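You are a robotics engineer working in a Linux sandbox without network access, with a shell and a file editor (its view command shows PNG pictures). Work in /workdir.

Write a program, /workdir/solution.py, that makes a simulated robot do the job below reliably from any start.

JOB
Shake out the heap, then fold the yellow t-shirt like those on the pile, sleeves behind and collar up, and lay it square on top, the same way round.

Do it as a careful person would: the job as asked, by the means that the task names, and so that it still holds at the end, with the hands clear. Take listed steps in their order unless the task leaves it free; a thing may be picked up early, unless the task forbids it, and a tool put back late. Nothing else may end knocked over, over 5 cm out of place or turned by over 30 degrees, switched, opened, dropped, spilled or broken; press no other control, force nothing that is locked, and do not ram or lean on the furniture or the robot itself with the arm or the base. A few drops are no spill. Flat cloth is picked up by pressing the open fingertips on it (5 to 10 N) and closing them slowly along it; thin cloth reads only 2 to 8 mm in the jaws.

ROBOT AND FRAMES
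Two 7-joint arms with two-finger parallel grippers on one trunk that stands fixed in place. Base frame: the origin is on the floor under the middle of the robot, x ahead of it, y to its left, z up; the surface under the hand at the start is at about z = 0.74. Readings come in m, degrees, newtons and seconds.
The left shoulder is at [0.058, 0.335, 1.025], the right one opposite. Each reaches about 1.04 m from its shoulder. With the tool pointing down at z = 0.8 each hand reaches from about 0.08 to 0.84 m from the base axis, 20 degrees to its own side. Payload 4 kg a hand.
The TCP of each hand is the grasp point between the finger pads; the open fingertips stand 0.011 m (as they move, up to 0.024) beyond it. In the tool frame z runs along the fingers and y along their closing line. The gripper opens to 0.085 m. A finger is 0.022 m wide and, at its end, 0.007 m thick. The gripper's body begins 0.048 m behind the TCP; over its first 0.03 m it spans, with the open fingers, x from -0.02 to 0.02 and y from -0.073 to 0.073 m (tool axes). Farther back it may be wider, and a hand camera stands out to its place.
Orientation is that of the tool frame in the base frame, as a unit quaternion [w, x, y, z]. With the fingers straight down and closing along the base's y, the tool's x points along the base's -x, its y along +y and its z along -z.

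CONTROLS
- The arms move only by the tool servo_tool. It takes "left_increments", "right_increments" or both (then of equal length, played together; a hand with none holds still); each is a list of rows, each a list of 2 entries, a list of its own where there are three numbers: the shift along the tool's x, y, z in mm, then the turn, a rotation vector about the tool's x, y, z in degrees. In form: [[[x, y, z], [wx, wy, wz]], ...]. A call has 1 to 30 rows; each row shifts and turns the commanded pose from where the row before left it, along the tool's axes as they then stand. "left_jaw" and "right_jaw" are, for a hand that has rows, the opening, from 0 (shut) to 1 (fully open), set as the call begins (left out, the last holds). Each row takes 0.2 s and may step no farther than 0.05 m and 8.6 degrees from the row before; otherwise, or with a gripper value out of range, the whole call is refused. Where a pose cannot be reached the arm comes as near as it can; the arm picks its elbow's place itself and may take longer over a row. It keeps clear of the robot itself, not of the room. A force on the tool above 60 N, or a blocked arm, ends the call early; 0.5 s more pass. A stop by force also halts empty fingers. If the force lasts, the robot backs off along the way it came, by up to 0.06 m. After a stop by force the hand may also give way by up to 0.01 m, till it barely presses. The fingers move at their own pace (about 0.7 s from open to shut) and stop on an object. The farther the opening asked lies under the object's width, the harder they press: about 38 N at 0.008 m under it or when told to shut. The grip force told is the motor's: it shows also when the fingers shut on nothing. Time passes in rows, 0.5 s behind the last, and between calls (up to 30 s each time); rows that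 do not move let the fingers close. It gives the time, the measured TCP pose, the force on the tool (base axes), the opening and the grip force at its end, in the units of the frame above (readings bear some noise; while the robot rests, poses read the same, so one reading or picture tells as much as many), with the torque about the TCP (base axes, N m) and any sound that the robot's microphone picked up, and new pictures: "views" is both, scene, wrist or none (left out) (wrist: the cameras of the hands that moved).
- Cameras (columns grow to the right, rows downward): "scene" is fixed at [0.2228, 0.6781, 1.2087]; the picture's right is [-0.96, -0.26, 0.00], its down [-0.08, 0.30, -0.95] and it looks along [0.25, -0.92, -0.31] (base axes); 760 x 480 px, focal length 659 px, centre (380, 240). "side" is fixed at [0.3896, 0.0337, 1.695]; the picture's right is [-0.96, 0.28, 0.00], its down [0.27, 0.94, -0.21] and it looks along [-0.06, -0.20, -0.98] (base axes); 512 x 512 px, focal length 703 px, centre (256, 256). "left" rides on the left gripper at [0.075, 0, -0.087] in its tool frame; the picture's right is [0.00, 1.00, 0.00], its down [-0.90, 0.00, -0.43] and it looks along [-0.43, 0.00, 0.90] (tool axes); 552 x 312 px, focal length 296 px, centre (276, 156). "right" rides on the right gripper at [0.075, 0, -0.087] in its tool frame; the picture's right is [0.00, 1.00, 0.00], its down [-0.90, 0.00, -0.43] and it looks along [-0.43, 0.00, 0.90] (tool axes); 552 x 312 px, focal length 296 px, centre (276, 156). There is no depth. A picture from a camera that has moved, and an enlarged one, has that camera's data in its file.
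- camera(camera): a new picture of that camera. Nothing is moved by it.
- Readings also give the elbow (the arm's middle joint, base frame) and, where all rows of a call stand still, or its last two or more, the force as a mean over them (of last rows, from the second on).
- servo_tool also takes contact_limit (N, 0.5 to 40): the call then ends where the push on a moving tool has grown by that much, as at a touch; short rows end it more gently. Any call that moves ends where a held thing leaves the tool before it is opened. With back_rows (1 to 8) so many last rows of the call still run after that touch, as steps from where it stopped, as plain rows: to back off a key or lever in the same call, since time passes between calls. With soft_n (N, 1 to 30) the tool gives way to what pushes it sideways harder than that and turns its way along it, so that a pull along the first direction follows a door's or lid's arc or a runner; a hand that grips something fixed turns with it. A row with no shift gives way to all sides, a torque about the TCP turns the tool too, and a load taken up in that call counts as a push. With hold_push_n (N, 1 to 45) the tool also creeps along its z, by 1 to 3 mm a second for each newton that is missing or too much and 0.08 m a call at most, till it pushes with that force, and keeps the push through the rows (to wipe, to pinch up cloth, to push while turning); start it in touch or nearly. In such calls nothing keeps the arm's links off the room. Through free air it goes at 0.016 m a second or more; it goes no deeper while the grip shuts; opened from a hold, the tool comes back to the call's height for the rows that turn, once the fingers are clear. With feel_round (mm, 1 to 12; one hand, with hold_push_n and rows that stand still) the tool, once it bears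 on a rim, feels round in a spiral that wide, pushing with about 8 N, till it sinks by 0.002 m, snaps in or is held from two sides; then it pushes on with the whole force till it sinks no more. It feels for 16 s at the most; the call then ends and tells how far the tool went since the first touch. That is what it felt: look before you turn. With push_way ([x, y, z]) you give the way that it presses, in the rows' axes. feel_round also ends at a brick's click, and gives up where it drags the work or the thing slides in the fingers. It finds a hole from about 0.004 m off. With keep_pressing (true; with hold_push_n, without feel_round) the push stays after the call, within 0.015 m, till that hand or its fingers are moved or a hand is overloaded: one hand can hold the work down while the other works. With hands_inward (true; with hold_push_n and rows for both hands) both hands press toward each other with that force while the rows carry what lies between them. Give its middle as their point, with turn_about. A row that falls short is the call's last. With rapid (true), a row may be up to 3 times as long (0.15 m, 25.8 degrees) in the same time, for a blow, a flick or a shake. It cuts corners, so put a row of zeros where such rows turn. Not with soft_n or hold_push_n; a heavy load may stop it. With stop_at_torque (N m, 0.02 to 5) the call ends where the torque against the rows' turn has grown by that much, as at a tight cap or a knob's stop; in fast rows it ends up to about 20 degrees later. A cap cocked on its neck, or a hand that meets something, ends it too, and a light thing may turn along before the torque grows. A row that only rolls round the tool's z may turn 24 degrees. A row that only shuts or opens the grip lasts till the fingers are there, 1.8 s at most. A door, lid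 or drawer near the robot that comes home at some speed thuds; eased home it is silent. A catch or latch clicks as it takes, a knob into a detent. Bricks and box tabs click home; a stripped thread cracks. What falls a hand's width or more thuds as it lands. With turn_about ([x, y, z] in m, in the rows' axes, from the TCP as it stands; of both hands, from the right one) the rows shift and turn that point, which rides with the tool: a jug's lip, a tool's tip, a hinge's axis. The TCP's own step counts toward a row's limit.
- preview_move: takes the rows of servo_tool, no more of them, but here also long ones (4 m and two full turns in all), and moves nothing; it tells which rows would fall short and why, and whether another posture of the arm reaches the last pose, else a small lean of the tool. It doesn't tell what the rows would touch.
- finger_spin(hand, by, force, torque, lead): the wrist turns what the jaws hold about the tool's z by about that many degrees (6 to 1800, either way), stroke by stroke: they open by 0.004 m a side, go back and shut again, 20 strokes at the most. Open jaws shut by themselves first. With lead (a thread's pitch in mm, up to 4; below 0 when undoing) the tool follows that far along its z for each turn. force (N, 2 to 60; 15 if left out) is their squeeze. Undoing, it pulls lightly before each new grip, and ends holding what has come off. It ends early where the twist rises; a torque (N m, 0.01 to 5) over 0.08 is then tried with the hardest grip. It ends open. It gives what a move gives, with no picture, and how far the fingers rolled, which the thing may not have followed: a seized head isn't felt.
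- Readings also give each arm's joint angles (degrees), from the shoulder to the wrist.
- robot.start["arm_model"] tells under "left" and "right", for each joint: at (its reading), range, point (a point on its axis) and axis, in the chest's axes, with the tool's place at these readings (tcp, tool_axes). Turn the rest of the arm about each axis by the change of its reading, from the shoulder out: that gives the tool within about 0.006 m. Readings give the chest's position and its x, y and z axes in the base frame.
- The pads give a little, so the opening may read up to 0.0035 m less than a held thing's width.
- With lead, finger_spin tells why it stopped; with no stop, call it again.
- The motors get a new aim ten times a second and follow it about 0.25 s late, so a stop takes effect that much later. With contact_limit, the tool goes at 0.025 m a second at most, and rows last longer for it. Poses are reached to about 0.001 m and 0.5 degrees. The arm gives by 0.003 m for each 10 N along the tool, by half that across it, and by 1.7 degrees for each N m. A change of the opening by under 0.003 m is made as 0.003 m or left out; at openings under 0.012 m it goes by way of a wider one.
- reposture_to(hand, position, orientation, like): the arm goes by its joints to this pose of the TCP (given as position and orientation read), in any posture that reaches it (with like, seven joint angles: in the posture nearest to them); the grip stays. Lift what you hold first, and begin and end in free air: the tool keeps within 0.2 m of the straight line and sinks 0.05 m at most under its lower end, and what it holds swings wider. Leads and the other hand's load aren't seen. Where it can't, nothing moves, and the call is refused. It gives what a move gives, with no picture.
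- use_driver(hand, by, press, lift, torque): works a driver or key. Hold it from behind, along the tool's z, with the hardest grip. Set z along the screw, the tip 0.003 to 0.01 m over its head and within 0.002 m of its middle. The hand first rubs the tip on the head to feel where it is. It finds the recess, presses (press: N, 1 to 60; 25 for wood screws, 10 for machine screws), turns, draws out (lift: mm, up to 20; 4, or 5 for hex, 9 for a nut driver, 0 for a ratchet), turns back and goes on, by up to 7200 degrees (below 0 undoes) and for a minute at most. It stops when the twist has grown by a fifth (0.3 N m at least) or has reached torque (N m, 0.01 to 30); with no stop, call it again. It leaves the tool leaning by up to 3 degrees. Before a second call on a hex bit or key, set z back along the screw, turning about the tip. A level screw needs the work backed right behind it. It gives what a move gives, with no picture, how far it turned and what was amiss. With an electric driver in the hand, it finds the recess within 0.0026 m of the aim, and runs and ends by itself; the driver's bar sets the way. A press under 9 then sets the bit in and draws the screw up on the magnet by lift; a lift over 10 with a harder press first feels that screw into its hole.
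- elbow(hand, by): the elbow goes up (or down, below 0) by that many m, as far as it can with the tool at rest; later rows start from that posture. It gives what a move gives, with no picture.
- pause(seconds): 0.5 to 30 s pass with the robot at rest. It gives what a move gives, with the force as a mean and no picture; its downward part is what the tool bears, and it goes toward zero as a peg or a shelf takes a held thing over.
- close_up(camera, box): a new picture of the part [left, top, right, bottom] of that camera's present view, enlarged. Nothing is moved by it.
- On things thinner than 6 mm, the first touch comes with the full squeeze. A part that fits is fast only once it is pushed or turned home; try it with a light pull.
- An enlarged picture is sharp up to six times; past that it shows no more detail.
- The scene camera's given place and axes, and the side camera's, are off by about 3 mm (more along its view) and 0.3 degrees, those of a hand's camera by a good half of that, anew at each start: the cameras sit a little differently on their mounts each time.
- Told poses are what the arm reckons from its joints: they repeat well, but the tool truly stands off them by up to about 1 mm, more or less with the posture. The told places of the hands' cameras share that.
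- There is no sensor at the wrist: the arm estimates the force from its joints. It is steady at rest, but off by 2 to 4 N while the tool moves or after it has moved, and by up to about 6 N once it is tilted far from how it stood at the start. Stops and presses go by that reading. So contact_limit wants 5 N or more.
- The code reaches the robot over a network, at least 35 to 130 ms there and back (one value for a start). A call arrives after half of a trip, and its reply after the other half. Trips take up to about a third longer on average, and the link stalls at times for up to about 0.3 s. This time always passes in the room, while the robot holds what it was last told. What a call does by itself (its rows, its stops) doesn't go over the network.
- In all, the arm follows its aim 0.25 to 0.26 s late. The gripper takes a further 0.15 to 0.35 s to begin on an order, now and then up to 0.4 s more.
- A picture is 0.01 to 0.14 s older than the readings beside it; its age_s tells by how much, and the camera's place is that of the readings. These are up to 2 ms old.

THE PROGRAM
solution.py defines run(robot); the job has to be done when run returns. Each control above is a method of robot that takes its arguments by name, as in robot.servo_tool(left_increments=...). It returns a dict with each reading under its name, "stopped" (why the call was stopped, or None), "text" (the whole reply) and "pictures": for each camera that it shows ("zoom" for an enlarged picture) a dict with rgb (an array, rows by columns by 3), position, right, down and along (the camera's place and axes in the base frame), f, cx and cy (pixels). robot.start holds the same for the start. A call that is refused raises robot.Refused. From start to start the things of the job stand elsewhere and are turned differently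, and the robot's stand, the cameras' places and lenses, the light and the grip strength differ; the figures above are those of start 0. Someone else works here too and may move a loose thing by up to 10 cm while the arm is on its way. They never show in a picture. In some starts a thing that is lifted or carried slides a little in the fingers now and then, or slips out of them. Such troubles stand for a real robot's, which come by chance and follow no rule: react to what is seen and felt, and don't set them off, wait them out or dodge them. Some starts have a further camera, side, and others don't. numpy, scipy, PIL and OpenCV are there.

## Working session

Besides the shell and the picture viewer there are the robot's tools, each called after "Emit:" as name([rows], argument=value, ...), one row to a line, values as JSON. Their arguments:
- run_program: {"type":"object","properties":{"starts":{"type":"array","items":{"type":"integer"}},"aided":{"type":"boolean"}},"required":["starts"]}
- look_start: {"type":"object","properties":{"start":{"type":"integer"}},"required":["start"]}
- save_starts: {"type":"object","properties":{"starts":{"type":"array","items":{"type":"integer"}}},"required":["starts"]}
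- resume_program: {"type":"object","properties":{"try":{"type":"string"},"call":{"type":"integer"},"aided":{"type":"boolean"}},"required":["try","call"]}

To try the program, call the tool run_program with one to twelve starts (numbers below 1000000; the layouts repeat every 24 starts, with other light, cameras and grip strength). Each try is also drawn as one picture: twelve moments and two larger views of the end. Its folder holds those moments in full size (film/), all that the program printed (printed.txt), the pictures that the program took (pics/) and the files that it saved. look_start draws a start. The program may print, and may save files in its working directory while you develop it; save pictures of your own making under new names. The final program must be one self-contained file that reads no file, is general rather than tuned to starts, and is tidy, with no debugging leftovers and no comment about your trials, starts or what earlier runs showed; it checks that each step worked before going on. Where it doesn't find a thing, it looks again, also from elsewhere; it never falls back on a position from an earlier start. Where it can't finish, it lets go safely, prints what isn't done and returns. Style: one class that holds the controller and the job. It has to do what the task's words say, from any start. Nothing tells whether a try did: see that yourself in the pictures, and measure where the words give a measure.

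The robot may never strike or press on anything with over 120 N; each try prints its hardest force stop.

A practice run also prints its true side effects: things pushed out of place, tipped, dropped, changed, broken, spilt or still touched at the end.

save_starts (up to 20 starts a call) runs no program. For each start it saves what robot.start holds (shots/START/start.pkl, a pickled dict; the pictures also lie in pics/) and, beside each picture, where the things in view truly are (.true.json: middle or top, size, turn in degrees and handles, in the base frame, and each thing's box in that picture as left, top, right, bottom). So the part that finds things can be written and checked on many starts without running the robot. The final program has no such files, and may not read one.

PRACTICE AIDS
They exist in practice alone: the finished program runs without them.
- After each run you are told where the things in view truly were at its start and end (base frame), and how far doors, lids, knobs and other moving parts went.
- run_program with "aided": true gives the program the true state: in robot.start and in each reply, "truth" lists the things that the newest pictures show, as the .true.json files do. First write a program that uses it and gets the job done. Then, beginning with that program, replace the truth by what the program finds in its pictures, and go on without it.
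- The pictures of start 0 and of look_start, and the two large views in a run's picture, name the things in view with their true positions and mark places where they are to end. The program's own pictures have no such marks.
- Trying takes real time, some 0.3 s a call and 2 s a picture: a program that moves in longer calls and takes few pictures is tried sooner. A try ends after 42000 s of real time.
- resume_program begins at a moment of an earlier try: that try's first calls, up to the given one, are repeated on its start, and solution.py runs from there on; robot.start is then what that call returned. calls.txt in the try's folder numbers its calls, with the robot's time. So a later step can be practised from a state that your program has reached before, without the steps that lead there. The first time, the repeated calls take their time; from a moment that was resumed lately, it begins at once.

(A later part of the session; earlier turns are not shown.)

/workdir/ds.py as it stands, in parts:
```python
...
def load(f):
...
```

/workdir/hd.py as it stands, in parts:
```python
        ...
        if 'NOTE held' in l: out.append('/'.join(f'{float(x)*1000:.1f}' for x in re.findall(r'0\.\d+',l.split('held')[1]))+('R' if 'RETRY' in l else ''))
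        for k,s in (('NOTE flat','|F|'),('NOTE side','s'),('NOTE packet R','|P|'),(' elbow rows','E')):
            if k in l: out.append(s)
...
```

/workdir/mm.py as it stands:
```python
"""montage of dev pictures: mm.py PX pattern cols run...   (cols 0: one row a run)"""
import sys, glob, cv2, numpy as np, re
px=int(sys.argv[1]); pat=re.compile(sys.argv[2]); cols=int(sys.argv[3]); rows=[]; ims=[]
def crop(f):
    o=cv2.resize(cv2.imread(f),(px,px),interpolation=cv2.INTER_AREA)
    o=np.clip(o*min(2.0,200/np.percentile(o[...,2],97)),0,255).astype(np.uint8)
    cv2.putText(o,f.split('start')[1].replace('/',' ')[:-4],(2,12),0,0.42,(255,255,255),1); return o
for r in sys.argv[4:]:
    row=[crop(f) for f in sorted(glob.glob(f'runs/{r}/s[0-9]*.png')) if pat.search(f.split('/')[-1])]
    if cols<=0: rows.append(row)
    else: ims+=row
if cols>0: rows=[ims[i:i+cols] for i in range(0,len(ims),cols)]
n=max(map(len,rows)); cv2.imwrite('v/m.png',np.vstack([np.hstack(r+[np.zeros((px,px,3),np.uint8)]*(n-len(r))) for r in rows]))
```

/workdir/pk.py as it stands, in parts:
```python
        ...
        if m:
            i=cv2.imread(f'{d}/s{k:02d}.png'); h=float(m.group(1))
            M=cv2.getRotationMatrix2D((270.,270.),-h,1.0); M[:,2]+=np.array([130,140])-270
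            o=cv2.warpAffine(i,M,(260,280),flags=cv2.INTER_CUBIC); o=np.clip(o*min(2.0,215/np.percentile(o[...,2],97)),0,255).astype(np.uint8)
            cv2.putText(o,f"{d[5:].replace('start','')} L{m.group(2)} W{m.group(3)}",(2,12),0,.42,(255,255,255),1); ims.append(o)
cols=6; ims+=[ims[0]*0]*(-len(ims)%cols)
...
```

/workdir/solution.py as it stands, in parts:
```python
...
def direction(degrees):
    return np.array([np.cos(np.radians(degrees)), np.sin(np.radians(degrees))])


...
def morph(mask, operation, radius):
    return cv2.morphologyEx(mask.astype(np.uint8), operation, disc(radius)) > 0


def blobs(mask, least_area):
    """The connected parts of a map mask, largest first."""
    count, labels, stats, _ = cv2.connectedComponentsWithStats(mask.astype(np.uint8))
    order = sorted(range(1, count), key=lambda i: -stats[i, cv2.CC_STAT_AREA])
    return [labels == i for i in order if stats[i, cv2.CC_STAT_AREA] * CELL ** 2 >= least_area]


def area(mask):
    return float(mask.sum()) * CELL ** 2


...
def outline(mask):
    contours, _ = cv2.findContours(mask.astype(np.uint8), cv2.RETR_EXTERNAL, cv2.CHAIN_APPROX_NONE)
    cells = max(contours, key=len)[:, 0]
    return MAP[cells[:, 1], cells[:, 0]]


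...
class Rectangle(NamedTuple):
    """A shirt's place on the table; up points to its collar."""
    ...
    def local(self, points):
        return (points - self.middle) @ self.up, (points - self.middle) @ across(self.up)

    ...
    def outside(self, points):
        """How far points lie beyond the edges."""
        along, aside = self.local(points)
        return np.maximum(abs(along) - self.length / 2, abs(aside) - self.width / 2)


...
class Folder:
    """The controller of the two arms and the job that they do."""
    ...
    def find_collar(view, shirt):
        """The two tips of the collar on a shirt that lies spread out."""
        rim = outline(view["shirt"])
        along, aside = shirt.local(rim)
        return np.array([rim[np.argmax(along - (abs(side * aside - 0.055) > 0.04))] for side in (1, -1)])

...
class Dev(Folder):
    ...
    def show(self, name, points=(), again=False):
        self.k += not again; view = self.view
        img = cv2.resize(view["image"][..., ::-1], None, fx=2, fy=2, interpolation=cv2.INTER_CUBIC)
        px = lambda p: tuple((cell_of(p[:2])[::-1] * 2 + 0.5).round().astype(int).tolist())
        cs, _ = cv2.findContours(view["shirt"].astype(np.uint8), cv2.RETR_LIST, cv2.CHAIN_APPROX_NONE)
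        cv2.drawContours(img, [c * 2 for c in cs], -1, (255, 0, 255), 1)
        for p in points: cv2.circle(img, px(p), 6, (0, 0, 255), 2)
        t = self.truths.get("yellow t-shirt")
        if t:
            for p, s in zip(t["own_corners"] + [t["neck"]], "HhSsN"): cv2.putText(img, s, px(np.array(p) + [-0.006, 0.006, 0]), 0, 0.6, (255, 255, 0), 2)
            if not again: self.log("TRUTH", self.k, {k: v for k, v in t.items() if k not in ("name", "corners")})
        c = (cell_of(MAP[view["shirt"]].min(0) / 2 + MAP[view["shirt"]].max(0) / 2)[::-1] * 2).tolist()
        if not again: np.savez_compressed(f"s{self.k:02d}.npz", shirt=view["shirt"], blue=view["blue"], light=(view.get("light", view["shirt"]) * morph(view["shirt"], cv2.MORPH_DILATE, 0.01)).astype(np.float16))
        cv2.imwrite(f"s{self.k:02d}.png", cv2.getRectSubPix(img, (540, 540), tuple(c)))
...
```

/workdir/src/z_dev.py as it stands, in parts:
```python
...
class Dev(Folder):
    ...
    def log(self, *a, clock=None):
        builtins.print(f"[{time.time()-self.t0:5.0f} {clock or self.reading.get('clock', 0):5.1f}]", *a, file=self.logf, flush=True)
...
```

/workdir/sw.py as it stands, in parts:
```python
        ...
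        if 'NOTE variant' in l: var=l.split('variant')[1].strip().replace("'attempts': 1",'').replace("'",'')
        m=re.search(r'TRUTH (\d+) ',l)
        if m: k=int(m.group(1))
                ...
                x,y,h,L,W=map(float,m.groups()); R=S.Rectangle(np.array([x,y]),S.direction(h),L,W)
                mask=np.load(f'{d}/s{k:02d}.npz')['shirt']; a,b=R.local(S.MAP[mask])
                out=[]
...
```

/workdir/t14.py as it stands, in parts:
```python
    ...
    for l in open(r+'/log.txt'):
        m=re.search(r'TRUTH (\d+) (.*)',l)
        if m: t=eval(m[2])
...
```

View /workdir/v/a.png

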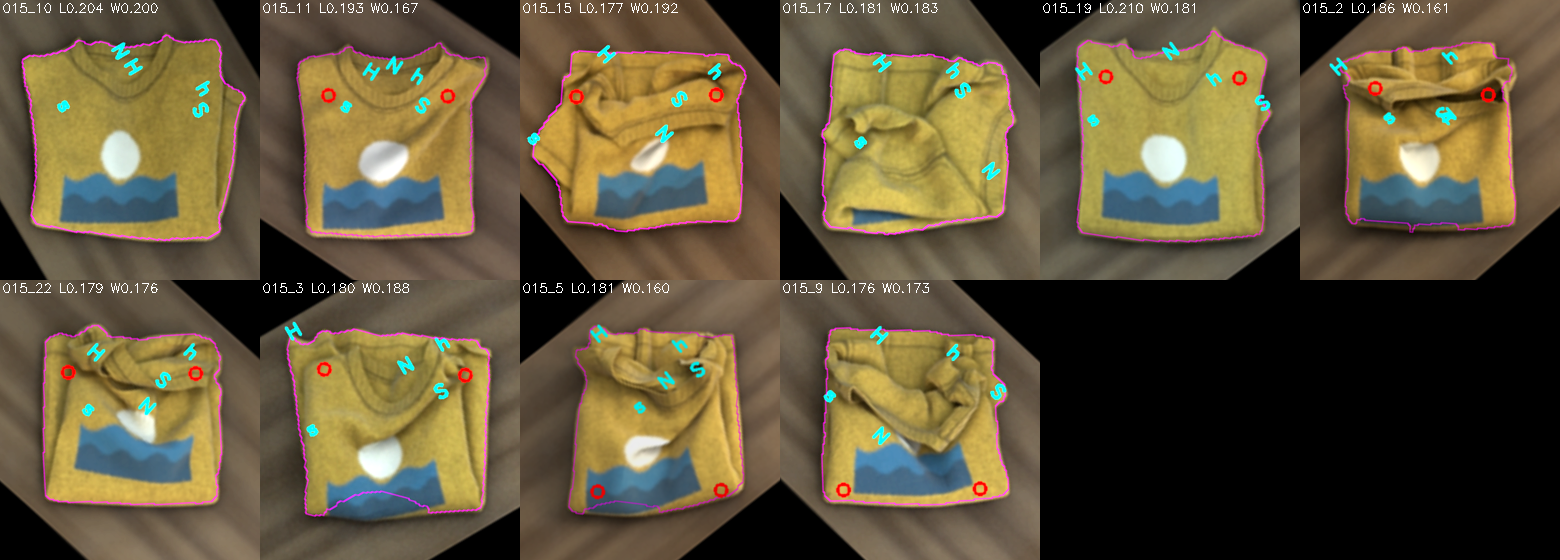

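View /workdir/v/m.png

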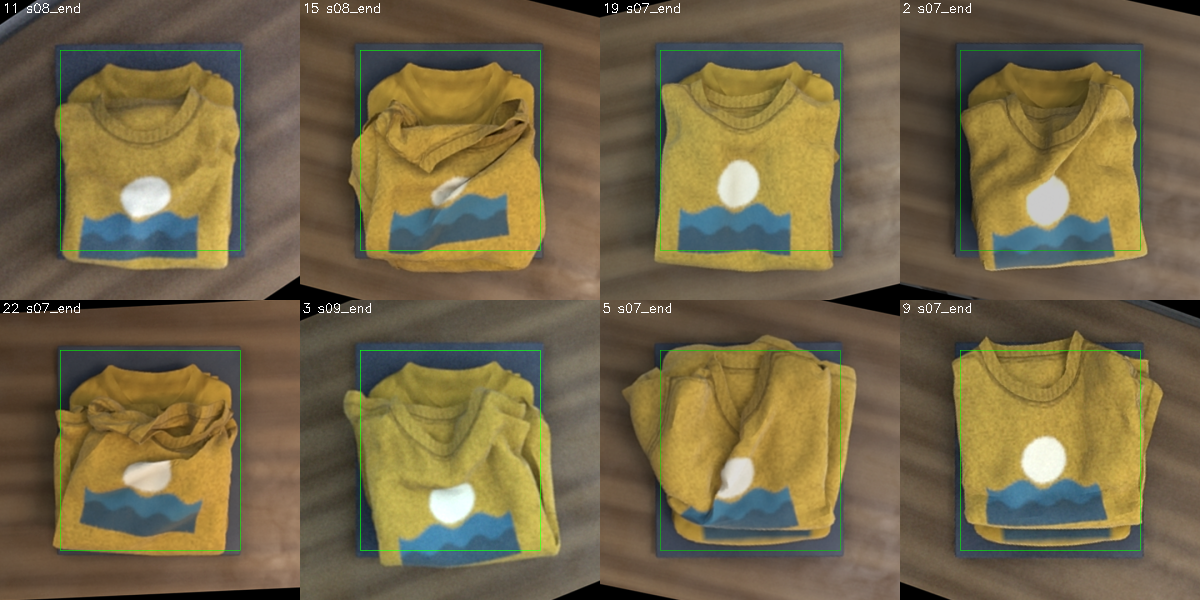

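```bash
cd /workdir && for s in 0 12; do grep "NOTE\|PINCH\|NOPLAN\|PRINT" runs/015_start$s/log.txt | cut -c1-190 | head -24; done; grep " elbow rows" -B1 runs/015_start19/log.txt | cut -c1-260 | head -20; python3 mm.py 200 's0[1-6]' 0 015_start0 015_start12
```

```text
[    0   0.0] NOTE variant {'attempts': 1}
[   73  22.2] NOTE 0.216 0.788 -0.53 0.532 R([ 0.442 -0.272] -24.8 L0.184 W0.174) 0.786 0.121 R([0.471 0.121] 135.0 L0.385 W0.285)
[   87  26.0] NOTE hem None
[   87  26.0] PINCH {'l': ([0.378, 0.017], 0, 0), 'r': ([0.518, -0.104], 0, 0)}
[  737  39.1] NOTE held [0.0032, 0.0036] 
[ 1276  47.9] NOTE span 0.423
[ 1900  64.1] NOTE hem R([0.373 0.137] -172.9 L0.266 W0.287)
[ 1900  64.1] NOPLAN the arms have no room {'r': ([0.5, 0.03], [0.52, -0.1]), 'l': ([0.47, 0.28], [0.7, 0.07])}
[ 1900  64.1] PINCH {'r': ([0.503, 0.033], 0, 0), 'l': ([0.474, 0.276], 0, 0)}
[ 2299  79.1] NOTE held [0.004, 0.0036] 
[ 2484  83.8] NOTE span 0.25
[ 2959 102.0] NOTE hem R([0.455 0.133] -100.5 L0.385 W0.284)
[ 2960 102.0] NOPLAN the arms have no room {'r': ([0.61, 0.29], [0.52, -0.1]), 'l': ([0.37, 0.33], [0.7, 0.07])}
[ 2960 102.0] NOPLAN the arms have no room {'l': ([0.61, 0.29], [0.61, 0.29]), 'r': ([0.37, 0.33], [0.37, 0.33])}
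[ 2960 102.0] PINCH {'r': ([0.61, 0.289], 0, 27), 'l': ([0.373, 0.332], 0, 0)}
[ 3190 117.6] NOTE held [0.0036, 0.004] 
[ 3253 120.9] NOTE span 0.25
[ 3593 140.2] NOTE hem R([0.457 0.134] -100.1 L0.384 W0.282)
[ 3593 140.2] NOPLAN the arms have no room {'r': ([0.61, 0.29], [0.52, -0.1]), 'l': ([0.37, 0.33], [0.7, 0.07])}
[ 3593 140.2] NOPLAN the arms have no room {'l': ([0.61, 0.29], [0.61, 0.29]), 'r': ([0.37, 0.33], [0.37, 0.33])}
[ 3593 140.2] PINCH {'r': ([0.611, 0.293], 0, 30), 'l': ([0.369, 0.331], 0, 0)}
[ 3858 154.4] NOTE held [0.0029, 0.004] 
[ 3961 157.8] NOTE span 0.25
[ 4304 176.0] NOTE hem R([0.453 0.135] -101.9 L0.382 W0.285)
[    0   0.0] NOTE variant {'attempts': 1, 'STACK_BITE': 0.032, 'HALF_STROKE': 0.065}
[   87  25.1] NOTE 0.264 0.836 -0.482 0.58 R([ 0.542 -0.25 ] -2.2 L0.187 W0.173) 0.785 0.115 R([0.519 0.155] 135.0 L0.385 W0.285)
[  102  29.4] NOTE hem None
[  102  29.4] PINCH {'l': ([0.505, 0.106], 0, 0), 'r': ([0.608, -0.047], 0, 0)}
[  713  42.3] NOTE held [0.0044, 0.0036] 
[ 1199  51.7] NOTE span 0.465
[ 1759  67.0] NOTE hem R([0.437 0.113] -177.0 L0.270 W0.286)
[ 1759  67.0] NOPLAN the arms have no room {'r': ([0.57, 0.0], [0.57, -0.07]), 'l': ([0.55, 0.24], [0.74, 0.11])}
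[ 1759  67.0] PINCH {'r': ([0.566, 0.0], 0, 0), 'l': ([0.551, 0.243], 0, 0)}
[ 2143  79.8] NOTE held [0.0029, 0.0044] 
[ 2320  83.7] NOTE span 0.25
[ 2793 101.8] NOTE hem R([0.497 0.123] -101.9 L0.389 W0.280)
[ 2793 101.8] NOPLAN the arms have no room {'r': ([0.65, 0.28], [0.57, -0.07]), 'l': ([0.42, 0.33], [0.74, 0.11])}
[ 2793 101.8] NOPLAN the arms have no room {'l': ([0.65, 0.28], [0.66, 0.28]), 'r': ([0.42, 0.33], [0.41, 0.33])}
[ 2793 101.8] PINCH {'r': ([0.651, 0.277], 0, 33), 'l': ([0.423, 0.326], 0, 0)}
[ 3109 115.5] NOTE held [0.004, 0.004] 
[ 3173 118.8] NOTE span 0.25
[ 3457 136.6] NOTE hem R([0.506 0.129] -101.1 L0.384 W0.285)
[ 3457 136.6] NOPLAN the arms have no room {'r': ([0.66, 0.28], [0.57, -0.07]), 'l': ([0.42, 0.33], [0.74, 0.11])}
[ 3457 136.6] NOPLAN the arms have no room {'l': ([0.66, 0.28], [0.66, 0.28]), 'r': ([0.42, 0.33], [0.41, 0.33])}
[ 3457 136.6] PINCH {'r': ([0.656, 0.285], -10, 30), 'l': ([0.421, 0.326], 0, 0)}
[ 3611 147.9] NOTE held [0.0036, 0.0036] 
[ 3718 151.7] NOTE span 0.229
[ 4156 170.4] NOTE hem R([0.51  0.126] -100.0 L0.387 W0.277)
[ 1912  73.0] #26 servo_tool rows=6 {'rapid': True} | l 0.6505 0.2880 0.8683 E 0.37 0.15 1.24 F 0.1 0.3 0.5 w 30.1 | r 0.6353 0.0436 0.8664 E 0.37 -0.12 1.22 F -0.3 -0.5 1.6 w 30.1 
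[ 1919  75.5] #27 elbow rows=0 {'hand': 'left', 'by': 0.1} | l 0.6504 0.2884 0.8683 E 0.37 0.27 1.31 F 0.4 -0.6 0.1 w 30.1 | r 0.6352 0.0434 0.8666 E 0.37 -0.12 1.22 F -0.4 -0.3 1.6 w 30.1 ODD {'left hand out of reach, approached as far as the arm can': 'row 1
--
[ 2812 108.0] #42 servo_tool rows=6 {'rapid': True} | l 0.4338 0.0819 0.8634 E 0.17 0.09 1.35 F -1.1 0.3 1.7 w 25.6 | r 0.6838 -0.0512 0.8655 E 0.40 -0.16 1.22 F 0.6 -0.8 0.1 w 25.6 
[ 2816 109.7] #43 elbow rows=0 {'hand': 'left', 'by': 0.1} | l 0.4340 0.0820 0.8636 E 0.20 0.15 1.38 F -1.4 0.0 1.9 w 25.6 | r 0.6838 -0.0512 0.8655 E 0.40 -0.16 1.22 F 0.5 -0.7 0.1 w 25.6 ODD {'left hand out of reach, approached as far as the arm can': 'row 1
--
[ 3329 133.4] #53 servo_tool rows=8 {'rapid': True} | l 0.6114 0.3366 0.8654 E 0.35 0.23 1.31 F -1.9 -0.1 0.8 w 26.4 | r 0.8121 0.1497 0.8558 E 0.36 -0.07 1.17 F -0.1 -0.6 2.2 w 25.9 
[ 3333 134.8] #54 elbow rows=0 {'hand': 'left', 'by': 0.1} | l 0.6114 0.3366 0.8657 E 0.35 0.27 1.33 F -1.2 -0.6 1.1 w 26.4 | r 0.8121 0.1498 0.8558 E 0.36 -0.07 1.17 F -0.1 -0.6 2.2 w 25.9 ODD {'left hand out of reach, approached as far as the arm can': 'row 
--
[ 3685 155.5] #64 servo_tool rows=6 {'rapid': True} | l 0.5377 0.3002 0.8671 E 0.36 0.17 1.27 F -0.5 1.1 0.5 w 30.1 | r 0.4409 0.1889 0.8646 E 0.27 -0.12 1.32 F 1.0 0.1 1.5 w 30.1 
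[ 3690 157.4] #65 elbow rows=0 {'hand': 'left', 'by': 0.1} | l 0.5369 0.3001 0.8674 E 0.34 0.26 1.33 F -0.7 0.5 -0.6 w 30.1 | r 0.4409 0.1890 0.8645 E 0.27 -0.12 1.32 F 1.1 0.1 1.5 w 30.1 ODD {'left hand out of reach, approached as far as the arm can': 'row 1'
--
[ 4547 189.8] #77 servo_tool rows=10 {'rapid': True} | l 0.8143 0.0570 0.8654 E 0.40 0.13 1.18 F -1.3 -1.2 1.6 w 40.8 | r 0.7374 -0.0574 0.8690 E 0.38 -0.13 1.22 F 1.2 0.2 1.2 w 40.8 
[ 4553 191.6] #78 elbow rows=0 {'hand': 'right', 'by': 0.1} | l 0.8144 0.0571 0.8657 E 0.40 0.13 1.18 F -1.1 -1.3 1.6 w 40.8 | r 0.7379 -0.0579 0.8693 E 0.39 -0.19 1.24 F 0.4 -0.6 0.8 w 40.8 ODD {'right hand out of reach, approached as far as the arm can': 'ro
```

View /workdir/v/m.png

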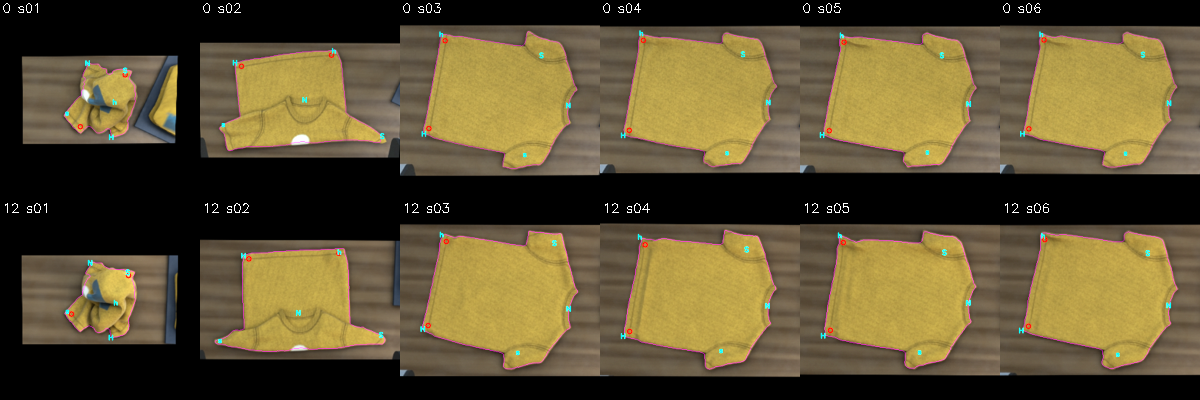

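```bash
cd /workdir && cat > stp.py <<'E'
"""upright crops of the strips: stp.py glob..."""
import sys,glob,re,cv2,numpy as np
ims=[]
for g in sys.argv[1:]:
  for d in sorted(glob.glob('runs/'+g)):
    k=None;n=0
    for l in open(d+'/log.txt'):
        m=re.search(r'TRUTH (\d+) ',l)
        if m: k=int(m.group(1))
        if 'NOTE flat' in l: n=0
        m=re.search(r'strip R\(\[.*?\] (\S+) L(\S+) W(\S+)\)',l)
        if m: n+=1
        if m and n==2:
            i=cv2.imread(f'{d}/s{k:02d}.png'); h=float(m.group(1))
            M=cv2.getRotationMatrix2D((270.,270.),-h,1.15); M[:,2]+=np.array([150,245])-270
            o=cv2.warpAffine(i,M,(300,490),flags=cv2.INTER_CUBIC); o=np.clip(o*min(2.0,215/np.percentile(o[...,2],97)),0,255).astype(np.uint8)
            cv2.putText(o,f"{d[5:].replace('start','')} L{m.group(2)} W{m.group(3)}",(2,12),0,.42,(255,255,255),1); ims.append(o)
cols=5 if len(ims)<=10 else 6; ims+=[ims[0]*0]*(-len(ims)%cols)
cv2.imwrite('v/m.png',np.vstack([np.hstack(ims[i:i+cols]) for i in range(0,len(ims),cols)]))
E
python3 stp.py '015_*'; for s in 17 9 19; do awk '/NOTE side/{n++} n==2' runs/015_start$s/log.txt | grep "servo_tool" | sed -n 2,8p | sed 's/E [-0-9. ]* F/F/g' | cut -c14-210; echo; done
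```

```text
 #63 servo_tool rows=4 {} | l 0.3638 0.1763 0.7698 F 0.8 -0.6 2.0 w 30.5 | r 0.4263 0.0502 0.7680 F 0.4 -1.5 5.5 w 30.0 
 #64 servo_tool rows=3 {'hold_push_n': 7.0} | l 0.3641 0.1762 0.7690 F 1.0 0.5 4.9 w 30.5 | r 0.4261 0.0501 0.7677 F 0.5 -1.3 7.2 w 30.0 
 #65 servo_tool rows=2 {'hold_push_n': 7.0} | l 0.3644 0.1764 0.7687 F 0.1 0.7 7.0 w 4.5 | r 0.4271 0.0509 0.7683 F 1.0 1.1 7.3 w 3.9 
 #66 servo_tool rows=21 {} | l 0.4987 0.3190 0.7743 F 0.0 -0.2 0.6 w 3.9 | r 0.6247 0.2638 0.7796 F -0.8 -1.3 4.7 w 3.6 
 #67 servo_tool rows=2 {} | l 0.4986 0.3189 0.7739 F -0.3 0.0 -0.1 w 17.9 | r 0.6254 0.2639 0.7807 F 0.2 -0.3 1.3 w 17.6 
 #68 servo_tool rows=10 {} | l 0.5338 0.3559 0.8632 F 0.0 -0.2 0.1 w 17.9 | r 0.6545 0.2971 0.8597 F 0.9 0.1 -0.1 w 17.6 
 #69 servo_tool rows=7 {'rapid': True} | l 0.3632 0.3299 1.0802 F 0.7 -0.7 0.3 w 85.1 | r 0.4472 -0.1796 1.1685 F 0.3 0.8 1.1 w 85.1 

 #64 servo_tool rows=4 {} | l 0.3832 -0.0137 0.7691 F 0.5 0.5 4.2 w 30.7 | r 0.4832 -0.1047 0.7681 F -0.9 1.1 6.7 w 29.9 
 #65 servo_tool rows=3 {'hold_push_n': 7.0} | l 0.3834 -0.0139 0.7688 F -0.3 1.4 6.7 w 30.7 | r 0.4834 -0.1046 0.7679 F -0.7 1.9 7.9 w 29.9 
 #66 servo_tool rows=2 {'hold_push_n': 7.0} | l 0.3838 -0.0148 0.7690 F -0.7 1.2 8.0 w 2.9 | r 0.4843 -0.1039 0.7678 F 3.1 0.8 7.0 w 2.1 
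 #67 servo_tool rows=18 {} | l 0.5976 0.1848 0.7728 F -1.3 2.2 7.0 w 2.9 | r 0.6768 0.0695 0.7769 F 1.0 0.1 8.2 w 2.1 
 #68 servo_tool rows=2 {} | l 0.5980 0.1854 0.7738 F 0.4 1.8 1.6 w 17.7 | r 0.6780 0.0703 0.7793 F 1.7 4.2 2.7 w 17.9 
 #69 servo_tool rows=10 {} | l 0.6336 0.2185 0.8585 F -1.1 1.2 -1.4 w 17.7 | r 0.7090 0.1005 0.8586 F 2.3 2.8 1.8 w 17.9 
 #70 servo_tool rows=6 {'rapid': True} | l 0.3629 0.3312 1.0805 F 0.1 1.5 -0.1 w 84.8 | r 0.6023 -0.3409 1.1696 F 1.2 1.8 0.0 w 85.3 

 #66 servo_tool rows=4 {} | l 0.5370 0.3004 0.7696 F -1.6 -1.0 6.4 w 30.1 | r 0.4405 0.1892 0.7686 F -0.2 -0.5 7.4 w 30.1 
 #67 servo_tool rows=3 {'hold_push_n': 7.0} | l 0.5371 0.3005 0.7694 F -1.5 -1.0 7.6 w 30.4 | r 0.4404 0.1892 0.7686 F -0.1 -0.4 7.3 w 30.1 
 #68 servo_tool rows=2 {'hold_push_n': 7.0} | l 0.5384 0.3001 0.7699 F 0.0 -1.7 7.6 w 3.2 | r 0.4405 0.1891 0.7694 F -1.2 -0.9 7.2 w 4.0 
 #69 servo_tool rows=16 {} | l 0.7660 0.1001 0.7749 F 0.1 -0.2 6.1 w 2.9 | r 0.6716 -0.0158 0.7754 F -1.4 -0.8 5.4 w 3.5 
 #70 servo_tool rows=2 {} | l 0.7664 0.0995 0.7777 F -1.0 -1.4 2.4 w 17.6 | r 0.6712 -0.0144 0.7769 F 0.1 0.3 3.1 w 17.6 
 #71 servo_tool rows=12 {} | l 0.8097 0.0605 0.8600 F -1.3 -0.3 1.0 w 17.9 | r 0.7175 -0.0578 0.8622 F -0.9 0.5 2.6 w 17.6 
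 #72 servo_tool rows=7 {'rapid': True} | l 0.3593 0.3294 1.0804 F -0.6 -0.7 -0.2 w 85.1 | r 0.5867 -0.2223 1.1676 F 0.2 -0.1 0.7 w 84.8 
```

View /workdir/v/m.png

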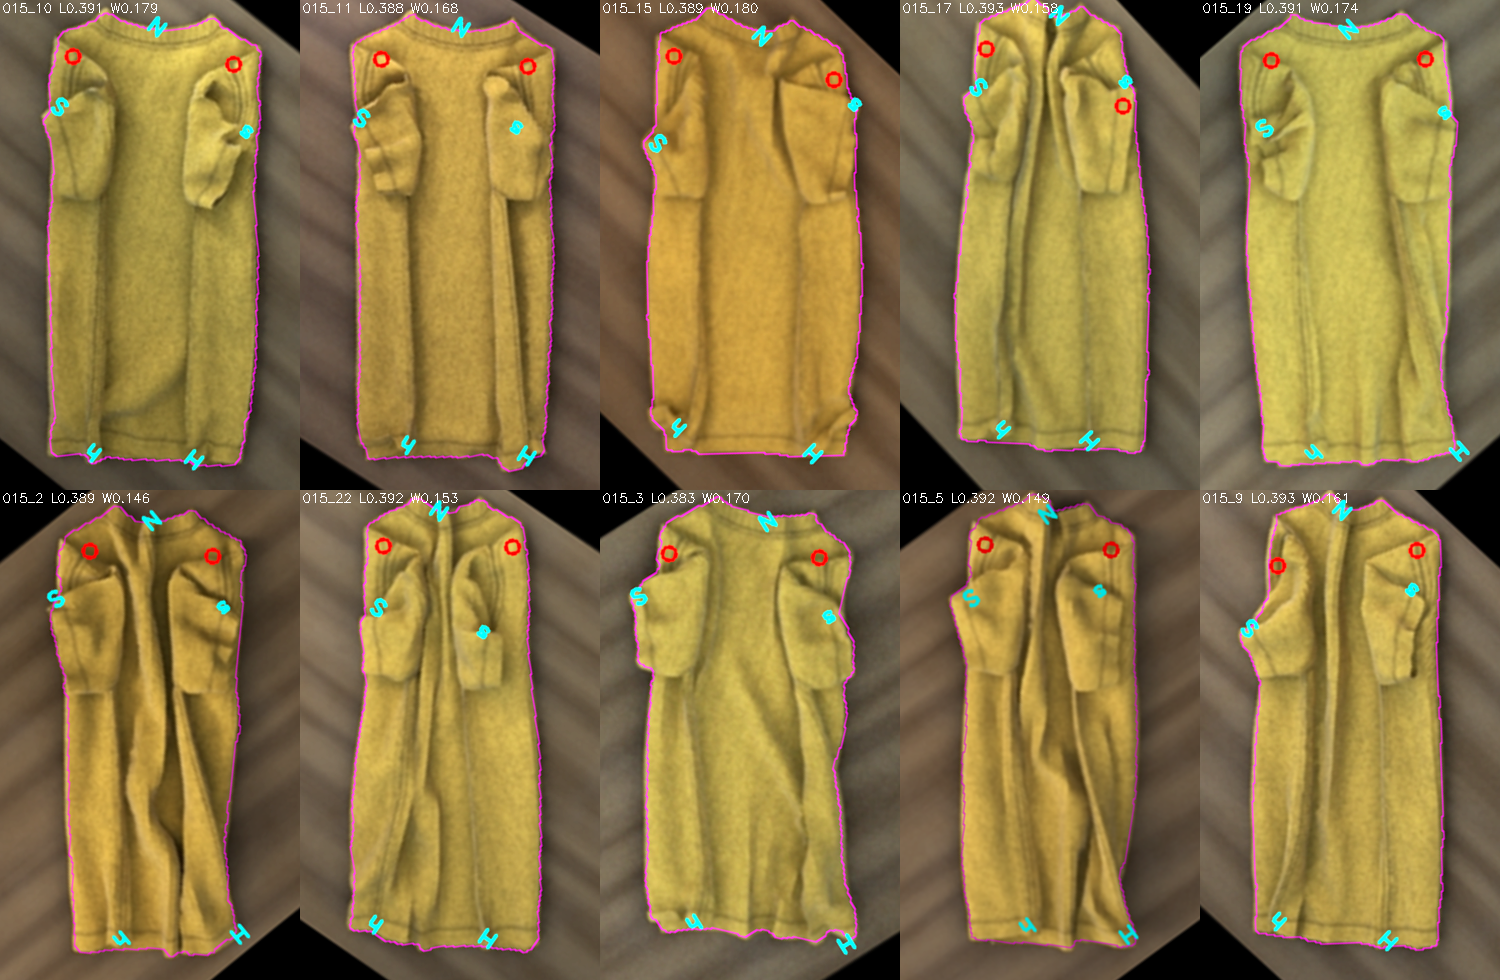

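```bash
cd /workdir && cat > fl.py <<'E'
"""upright crops of the flat shirts with truth in my frame: fl.py glob..."""
import sys,glob,re,cv2,numpy as np
import solution as S
ims=[]
for g in sys.argv[1:]:
  for d in sorted(glob.glob('runs/'+g)):
    k=None; txt=''
    for l in open(d+'/log.txt'):
        m=re.search(r'TRUTH (\d+) (.*)',l)
        if m: k=int(m.group(1)); T=eval(m.group(2))
        m=re.search(r'NOTE (flat|side) R\(\[\s*(\S+)\s+(\S+)\s*\] (\S+) L(\S+) W(\S+)\)',l)
        if m:
            x,y,h,L,W=map(float,m.groups()[1:]); R=S.Rectangle(np.array([x,y]),S.direction(h),L,W)
            c=np.array(T['own_corners']); a,b=R.local(c[:,:2])
            txt+=' | '+m.group(1)[0]+' '+' '.join(f'({(L/2-a[i])*1e3:.0f},{b[i]*1e3:.0f},{(c[i,2]-.74)*1e3:.0f})' for i in (2,3))
            if m.group(1)=='flat':
                i=cv2.imread(f'{d}/s{k:02d}.png')
                M=cv2.getRotationMatrix2D((270.,270.),-h,1.15); M[:,2]+=np.array([265,260])-270
                o=cv2.warpAffine(i,M,(530,290),flags=cv2.INTER_CUBIC); o=np.clip(o*min(2.0,215/np.percentile(o[...,2],97)),0,255).astype(np.uint8)
                cv2.putText(o,f"{d[5:].replace('start','')}",(2,12),0,.42,(255,255,255),1); ims.append(o)
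    print(d[5:].replace('start',''),txt)
cols=3; ims+=[ims[0]*0]*(-len(ims)%cols)
cv2.imwrite('v/m.png',np.vstack([np.hstack(ims[i:i+cols]) for i in range(0,len(ims),cols)]))
E
python3 fl.py '015_*' 014_start0 014_start22
```

```text
015_0 
015_10  | f (95,121,1) (121,-156,1) | s (80,84,10) (120,-158,1) | s (81,85,11) (96,-77,18)
015_11  | f (99,112,1) (104,-158,1) | s (87,81,18) (104,-163,1) | s (88,84,19) (99,-49,9)
015_12 
015_15  | f (127,119,1) (121,-195,1) | s (115,85,13) (117,-197,1) | s (116,86,13) (81,-82,15)
015_17  | f (98,119,1) (111,-148,1) | s (77,63,20) (110,-149,1) | s (77,65,19) (69,-60,16)
015_19  | f (112,133,1) (112,-124,1) | s (92,74,25) (112,-123,1) | s (92,73,25) (94,-84,19)
015_2  | f (110,137,1) (113,-186,1) | s (75,78,11) (114,-188,1) | s (77,81,11) (93,-64,15)
015_22  | f (108,126,1) (125,-145,1) | s (92,55,10) (126,-147,1) | s (94,56,10) (119,-32,22)
015_3  | f (108,101,1) (124,-169,1) | s (86,89,1) (123,-173,1) | s (85,91,1) (107,-74,10)
015_5  | f (109,119,1) (106,-144,1) | s (88,74,11) (105,-147,1) | s (89,74,11) (84,-39,11)
015_9  | f (131,103,1) (113,-163,1) | s (118,83,4) (113,-166,1) | s (118,83,4) (80,-53,10)
014_0  | f (97,138,1) (106,-142,1) | s (76,34,10) (105,-144,1) | s (76,36,10) (80,-45,10)
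014_22  | f (105,133,1) (120,-142,1) | s (87,47,20) (120,-143,1) | s (87,49,20) (109,-39,14)
```

View /workdir/v/m.png

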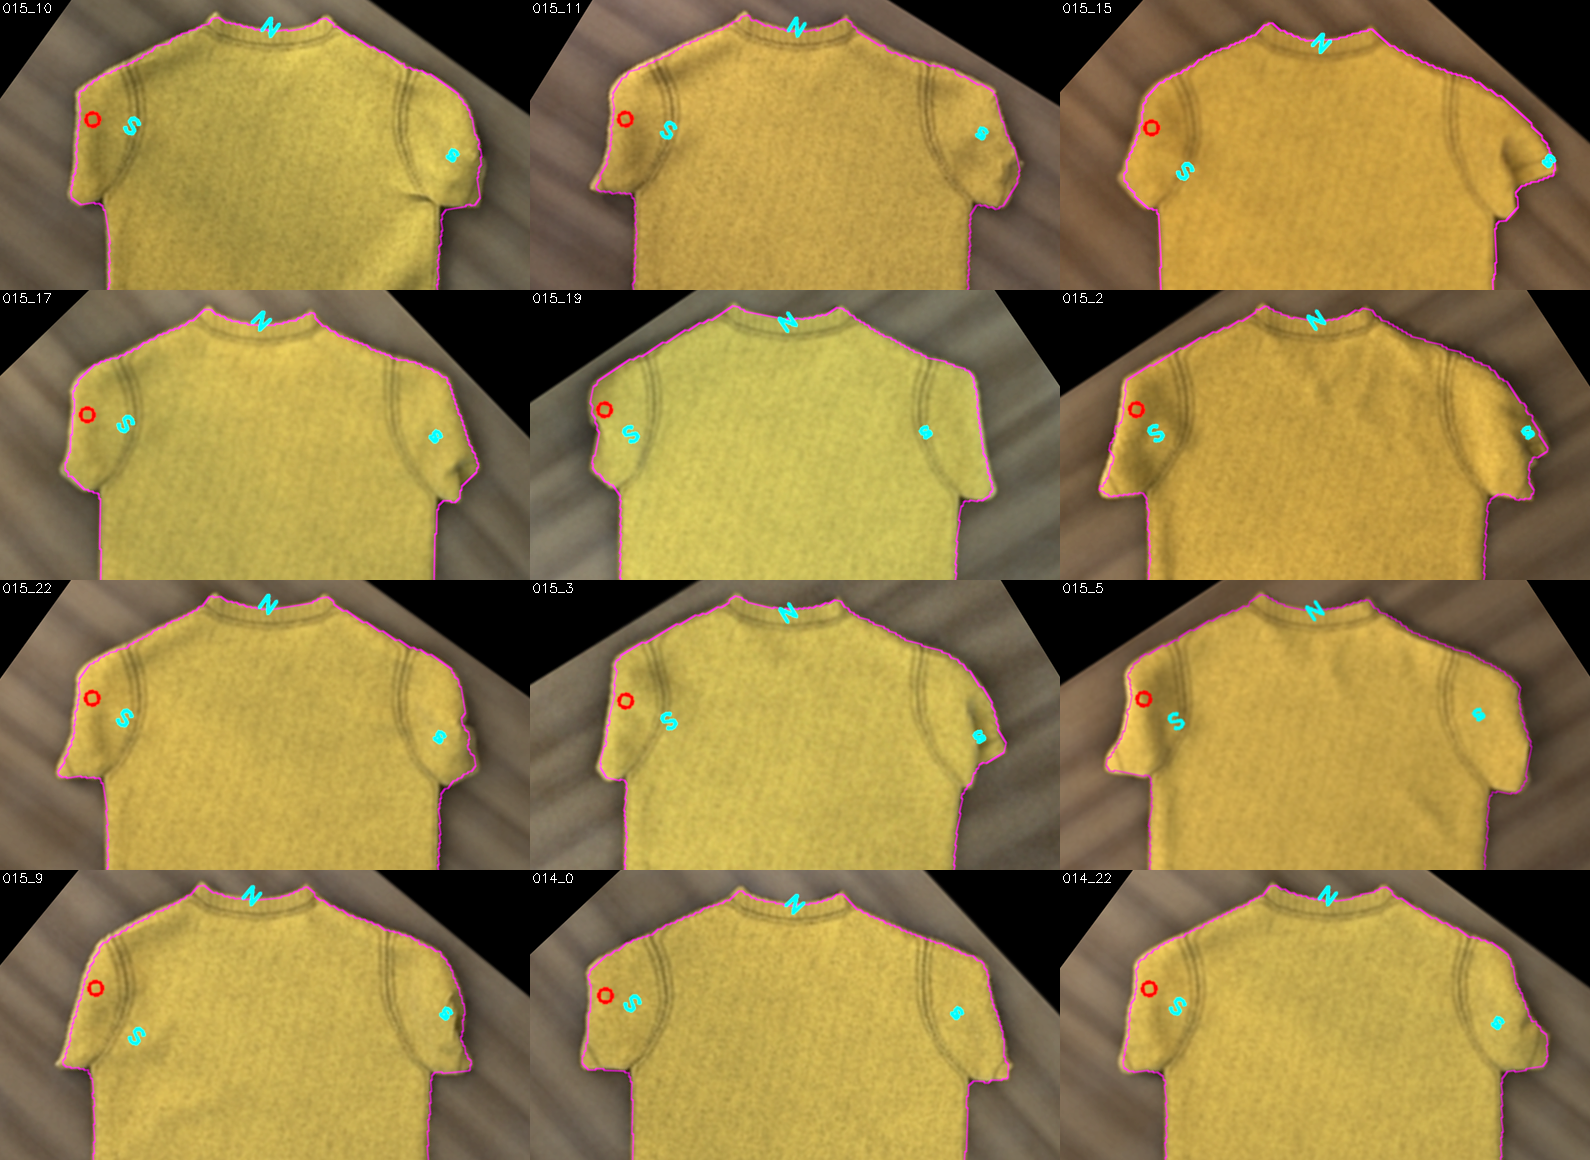

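```bash
cd /workdir && cat > pf.py <<'E'
"""features of the packets: pf.py glob..."""
import sys,glob,re,cv2,numpy as np
import solution as S
for g in sys.argv[1:]:
  for d in sorted(glob.glob('runs/'+g)):
    k=None
    for l in open(d+'/log.txt'):
        m=re.search(r'TRUTH (\d+) ',l)
        if m: k=int(m.group(1))
        m=re.search(r'NOTE packet fit R\(\[\s*(\S+)\s+(\S+)\s*\] (\S+) L(\S+) W(\S+)\)',l)
        if m:
            x,y,h,L,W=map(float,m.groups()); R=S.Rectangle(np.array([x,y]),S.direction(h),L,W)
            z=np.load(f'{d}/s{k:02d}.npz'); mask=z['shirt']; light=z['light'].astype(float); blue=z['blue']
            a,b=R.local(S.MAP); 
            inner=S.morph(mask,cv2.MORPH_ERODE,.006)
            base=np.median(light[inner&~blue]); sun=S.blobs(S.morph((light>base+.22)&inner,cv2.MORPH_OPEN,.004),0)
            sa,sb,sA=(a[sun[0]].mean(),b[sun[0]].mean(),S.area(sun[0])) if sun else (0,0,0)
            ta,tb=R.local(S.Folder.find_collar(dict(shirt=mask),R))
            dip=ta.min()-a[mask&(abs(b-tb.mean())<.006)].max()
            chest=inner&(a>sa+.025)
            print(d[5:].replace('start','').ljust(7),f'L{L:.3f} W{W:.3f} sun {sa+L/2:.3f} {sb:6.3f} A{sA*1e4:4.1f} tips {ta[0]-sa:.3f} {ta[1]-sa:.3f} gap {np.ptp(tb):.3f} mid {tb.mean():6.3f} dip {dip:6.3f} dark {np.mean(light[chest]<base-.35):.2f} {np.mean(light[chest]<base-.55):.3f} out {R.outside(S.outline(mask)).max():.3f}')
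E
python3 pf.py '014_*' '015_*'
```

```text
014_0   L0.207 W0.150 sun 0.098  0.001 A19.2 tips 0.104 0.108 gap 0.078 mid  0.001 dip  0.005 dark 0.00 0.000 out 0.005
014_1   L0.198 W0.153 sun 0.089  0.004 A19.4 tips 0.097 0.109 gap 0.048 mid -0.005 dip  0.003 dark 0.09 0.012 out 0.003
014_10  L0.183 W0.160 sun 0.085 -0.001 A14.1 tips 0.098 0.099 gap 0.124 mid -0.009 dip  0.014 dark 0.17 0.040 out 0.002
014_14  L0.189 W0.148 sun 0.072 -0.013 A 9.1 tips 0.102 0.117 gap 0.089 mid -0.002 dip -0.006 dark 0.14 0.071 out 0.015
014_15  L0.190 W0.151 sun 0.091 -0.008 A15.3 tips 0.083 0.099 gap 0.124 mid -0.004 dip  0.006 dark 0.29 0.147 out 0.007
014_17  L0.236 W0.181 sun 0.118  0.000 A 0.0 tips 0.116 0.117 gap 0.097 mid  0.025 dip  0.002 dark 0.13 0.046 out 0.012
014_22  L0.201 W0.147 sun 0.092 -0.003 A19.4 tips 0.108 0.105 gap 0.078 mid  0.001 dip  0.022 dark 0.01 0.001 out 0.003
014_5   L0.201 W0.157 sun 0.096  0.004 A16.4 tips 0.073 0.105 gap 0.107 mid  0.004 dip -0.010 dark 0.12 0.045 out 0.012
014_9   L0.180 W0.155 sun 0.080 -0.010 A15.6 tips 0.100 0.096 gap 0.100 mid -0.007 dip  0.010 dark 0.06 0.006 out 0.004
014_9   L0.200 W0.155 sun 0.085 -0.008 A16.8 tips 0.115 0.113 gap 0.088 mid -0.008 dip  0.019 dark 0.03 0.007 out 0.004
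015_10  L0.204 W0.200 sun 0.083  0.013 A15.3 tips 0.115 0.120 gap 0.087 mid  0.011 dip  0.006 dark 0.02 0.002 out 0.012
015_11  L0.193 W0.167 sun 0.074  0.005 A15.1 tips 0.115 0.119 gap 0.089 mid -0.007 dip  0.011 dark 0.04 0.006 out 0.015
015_15  L0.177 W0.192 sun 0.068 -0.004 A 5.4 tips 0.110 0.109 gap 0.091 mid  0.021 dip  0.001 dark 0.12 0.055 out 0.017
015_17  L0.181 W0.183 sun 0.035  0.021 A 3.0 tips 0.149 0.143 gap 0.089 mid  0.027 dip -0.000 dark 0.06 0.011 out 0.006
015_19  L0.210 W0.181 sun 0.083  0.008 A16.2 tips 0.118 0.127 gap 0.125 mid  0.022 dip  0.014 dark 0.00 0.000 out 0.008
015_2   L0.186 W0.161 sun 0.065  0.011 A13.5 tips 0.115 0.120 gap 0.070 mid -0.009 dip  0.001 dark 0.23 0.130 out 0.008
015_22  L0.179 W0.176 sun 0.080 -0.008 A 7.6 tips 0.099 0.090 gap 0.097 mid -0.014 dip  0.004 dark 0.20 0.067 out 0.001
015_3   L0.180 W0.188 sun 0.048  0.013 A12.3 tips 0.132 0.127 gap 0.059 mid  0.009 dip  0.001 dark 0.05 0.005 out 0.011
015_5   L0.181 W0.160 sun 0.057  0.018 A10.0 tips 0.124 0.118 gap 0.096 mid  0.015 dip -0.003 dark 0.18 0.062 out 0.009
015_9   L0.176 W0.173 sun 0.020 -0.073 A 2.2 tips 0.156 0.153 gap 0.079 mid  0.022 dip -0.001 dark 0.09 0.034 out 0.010
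```

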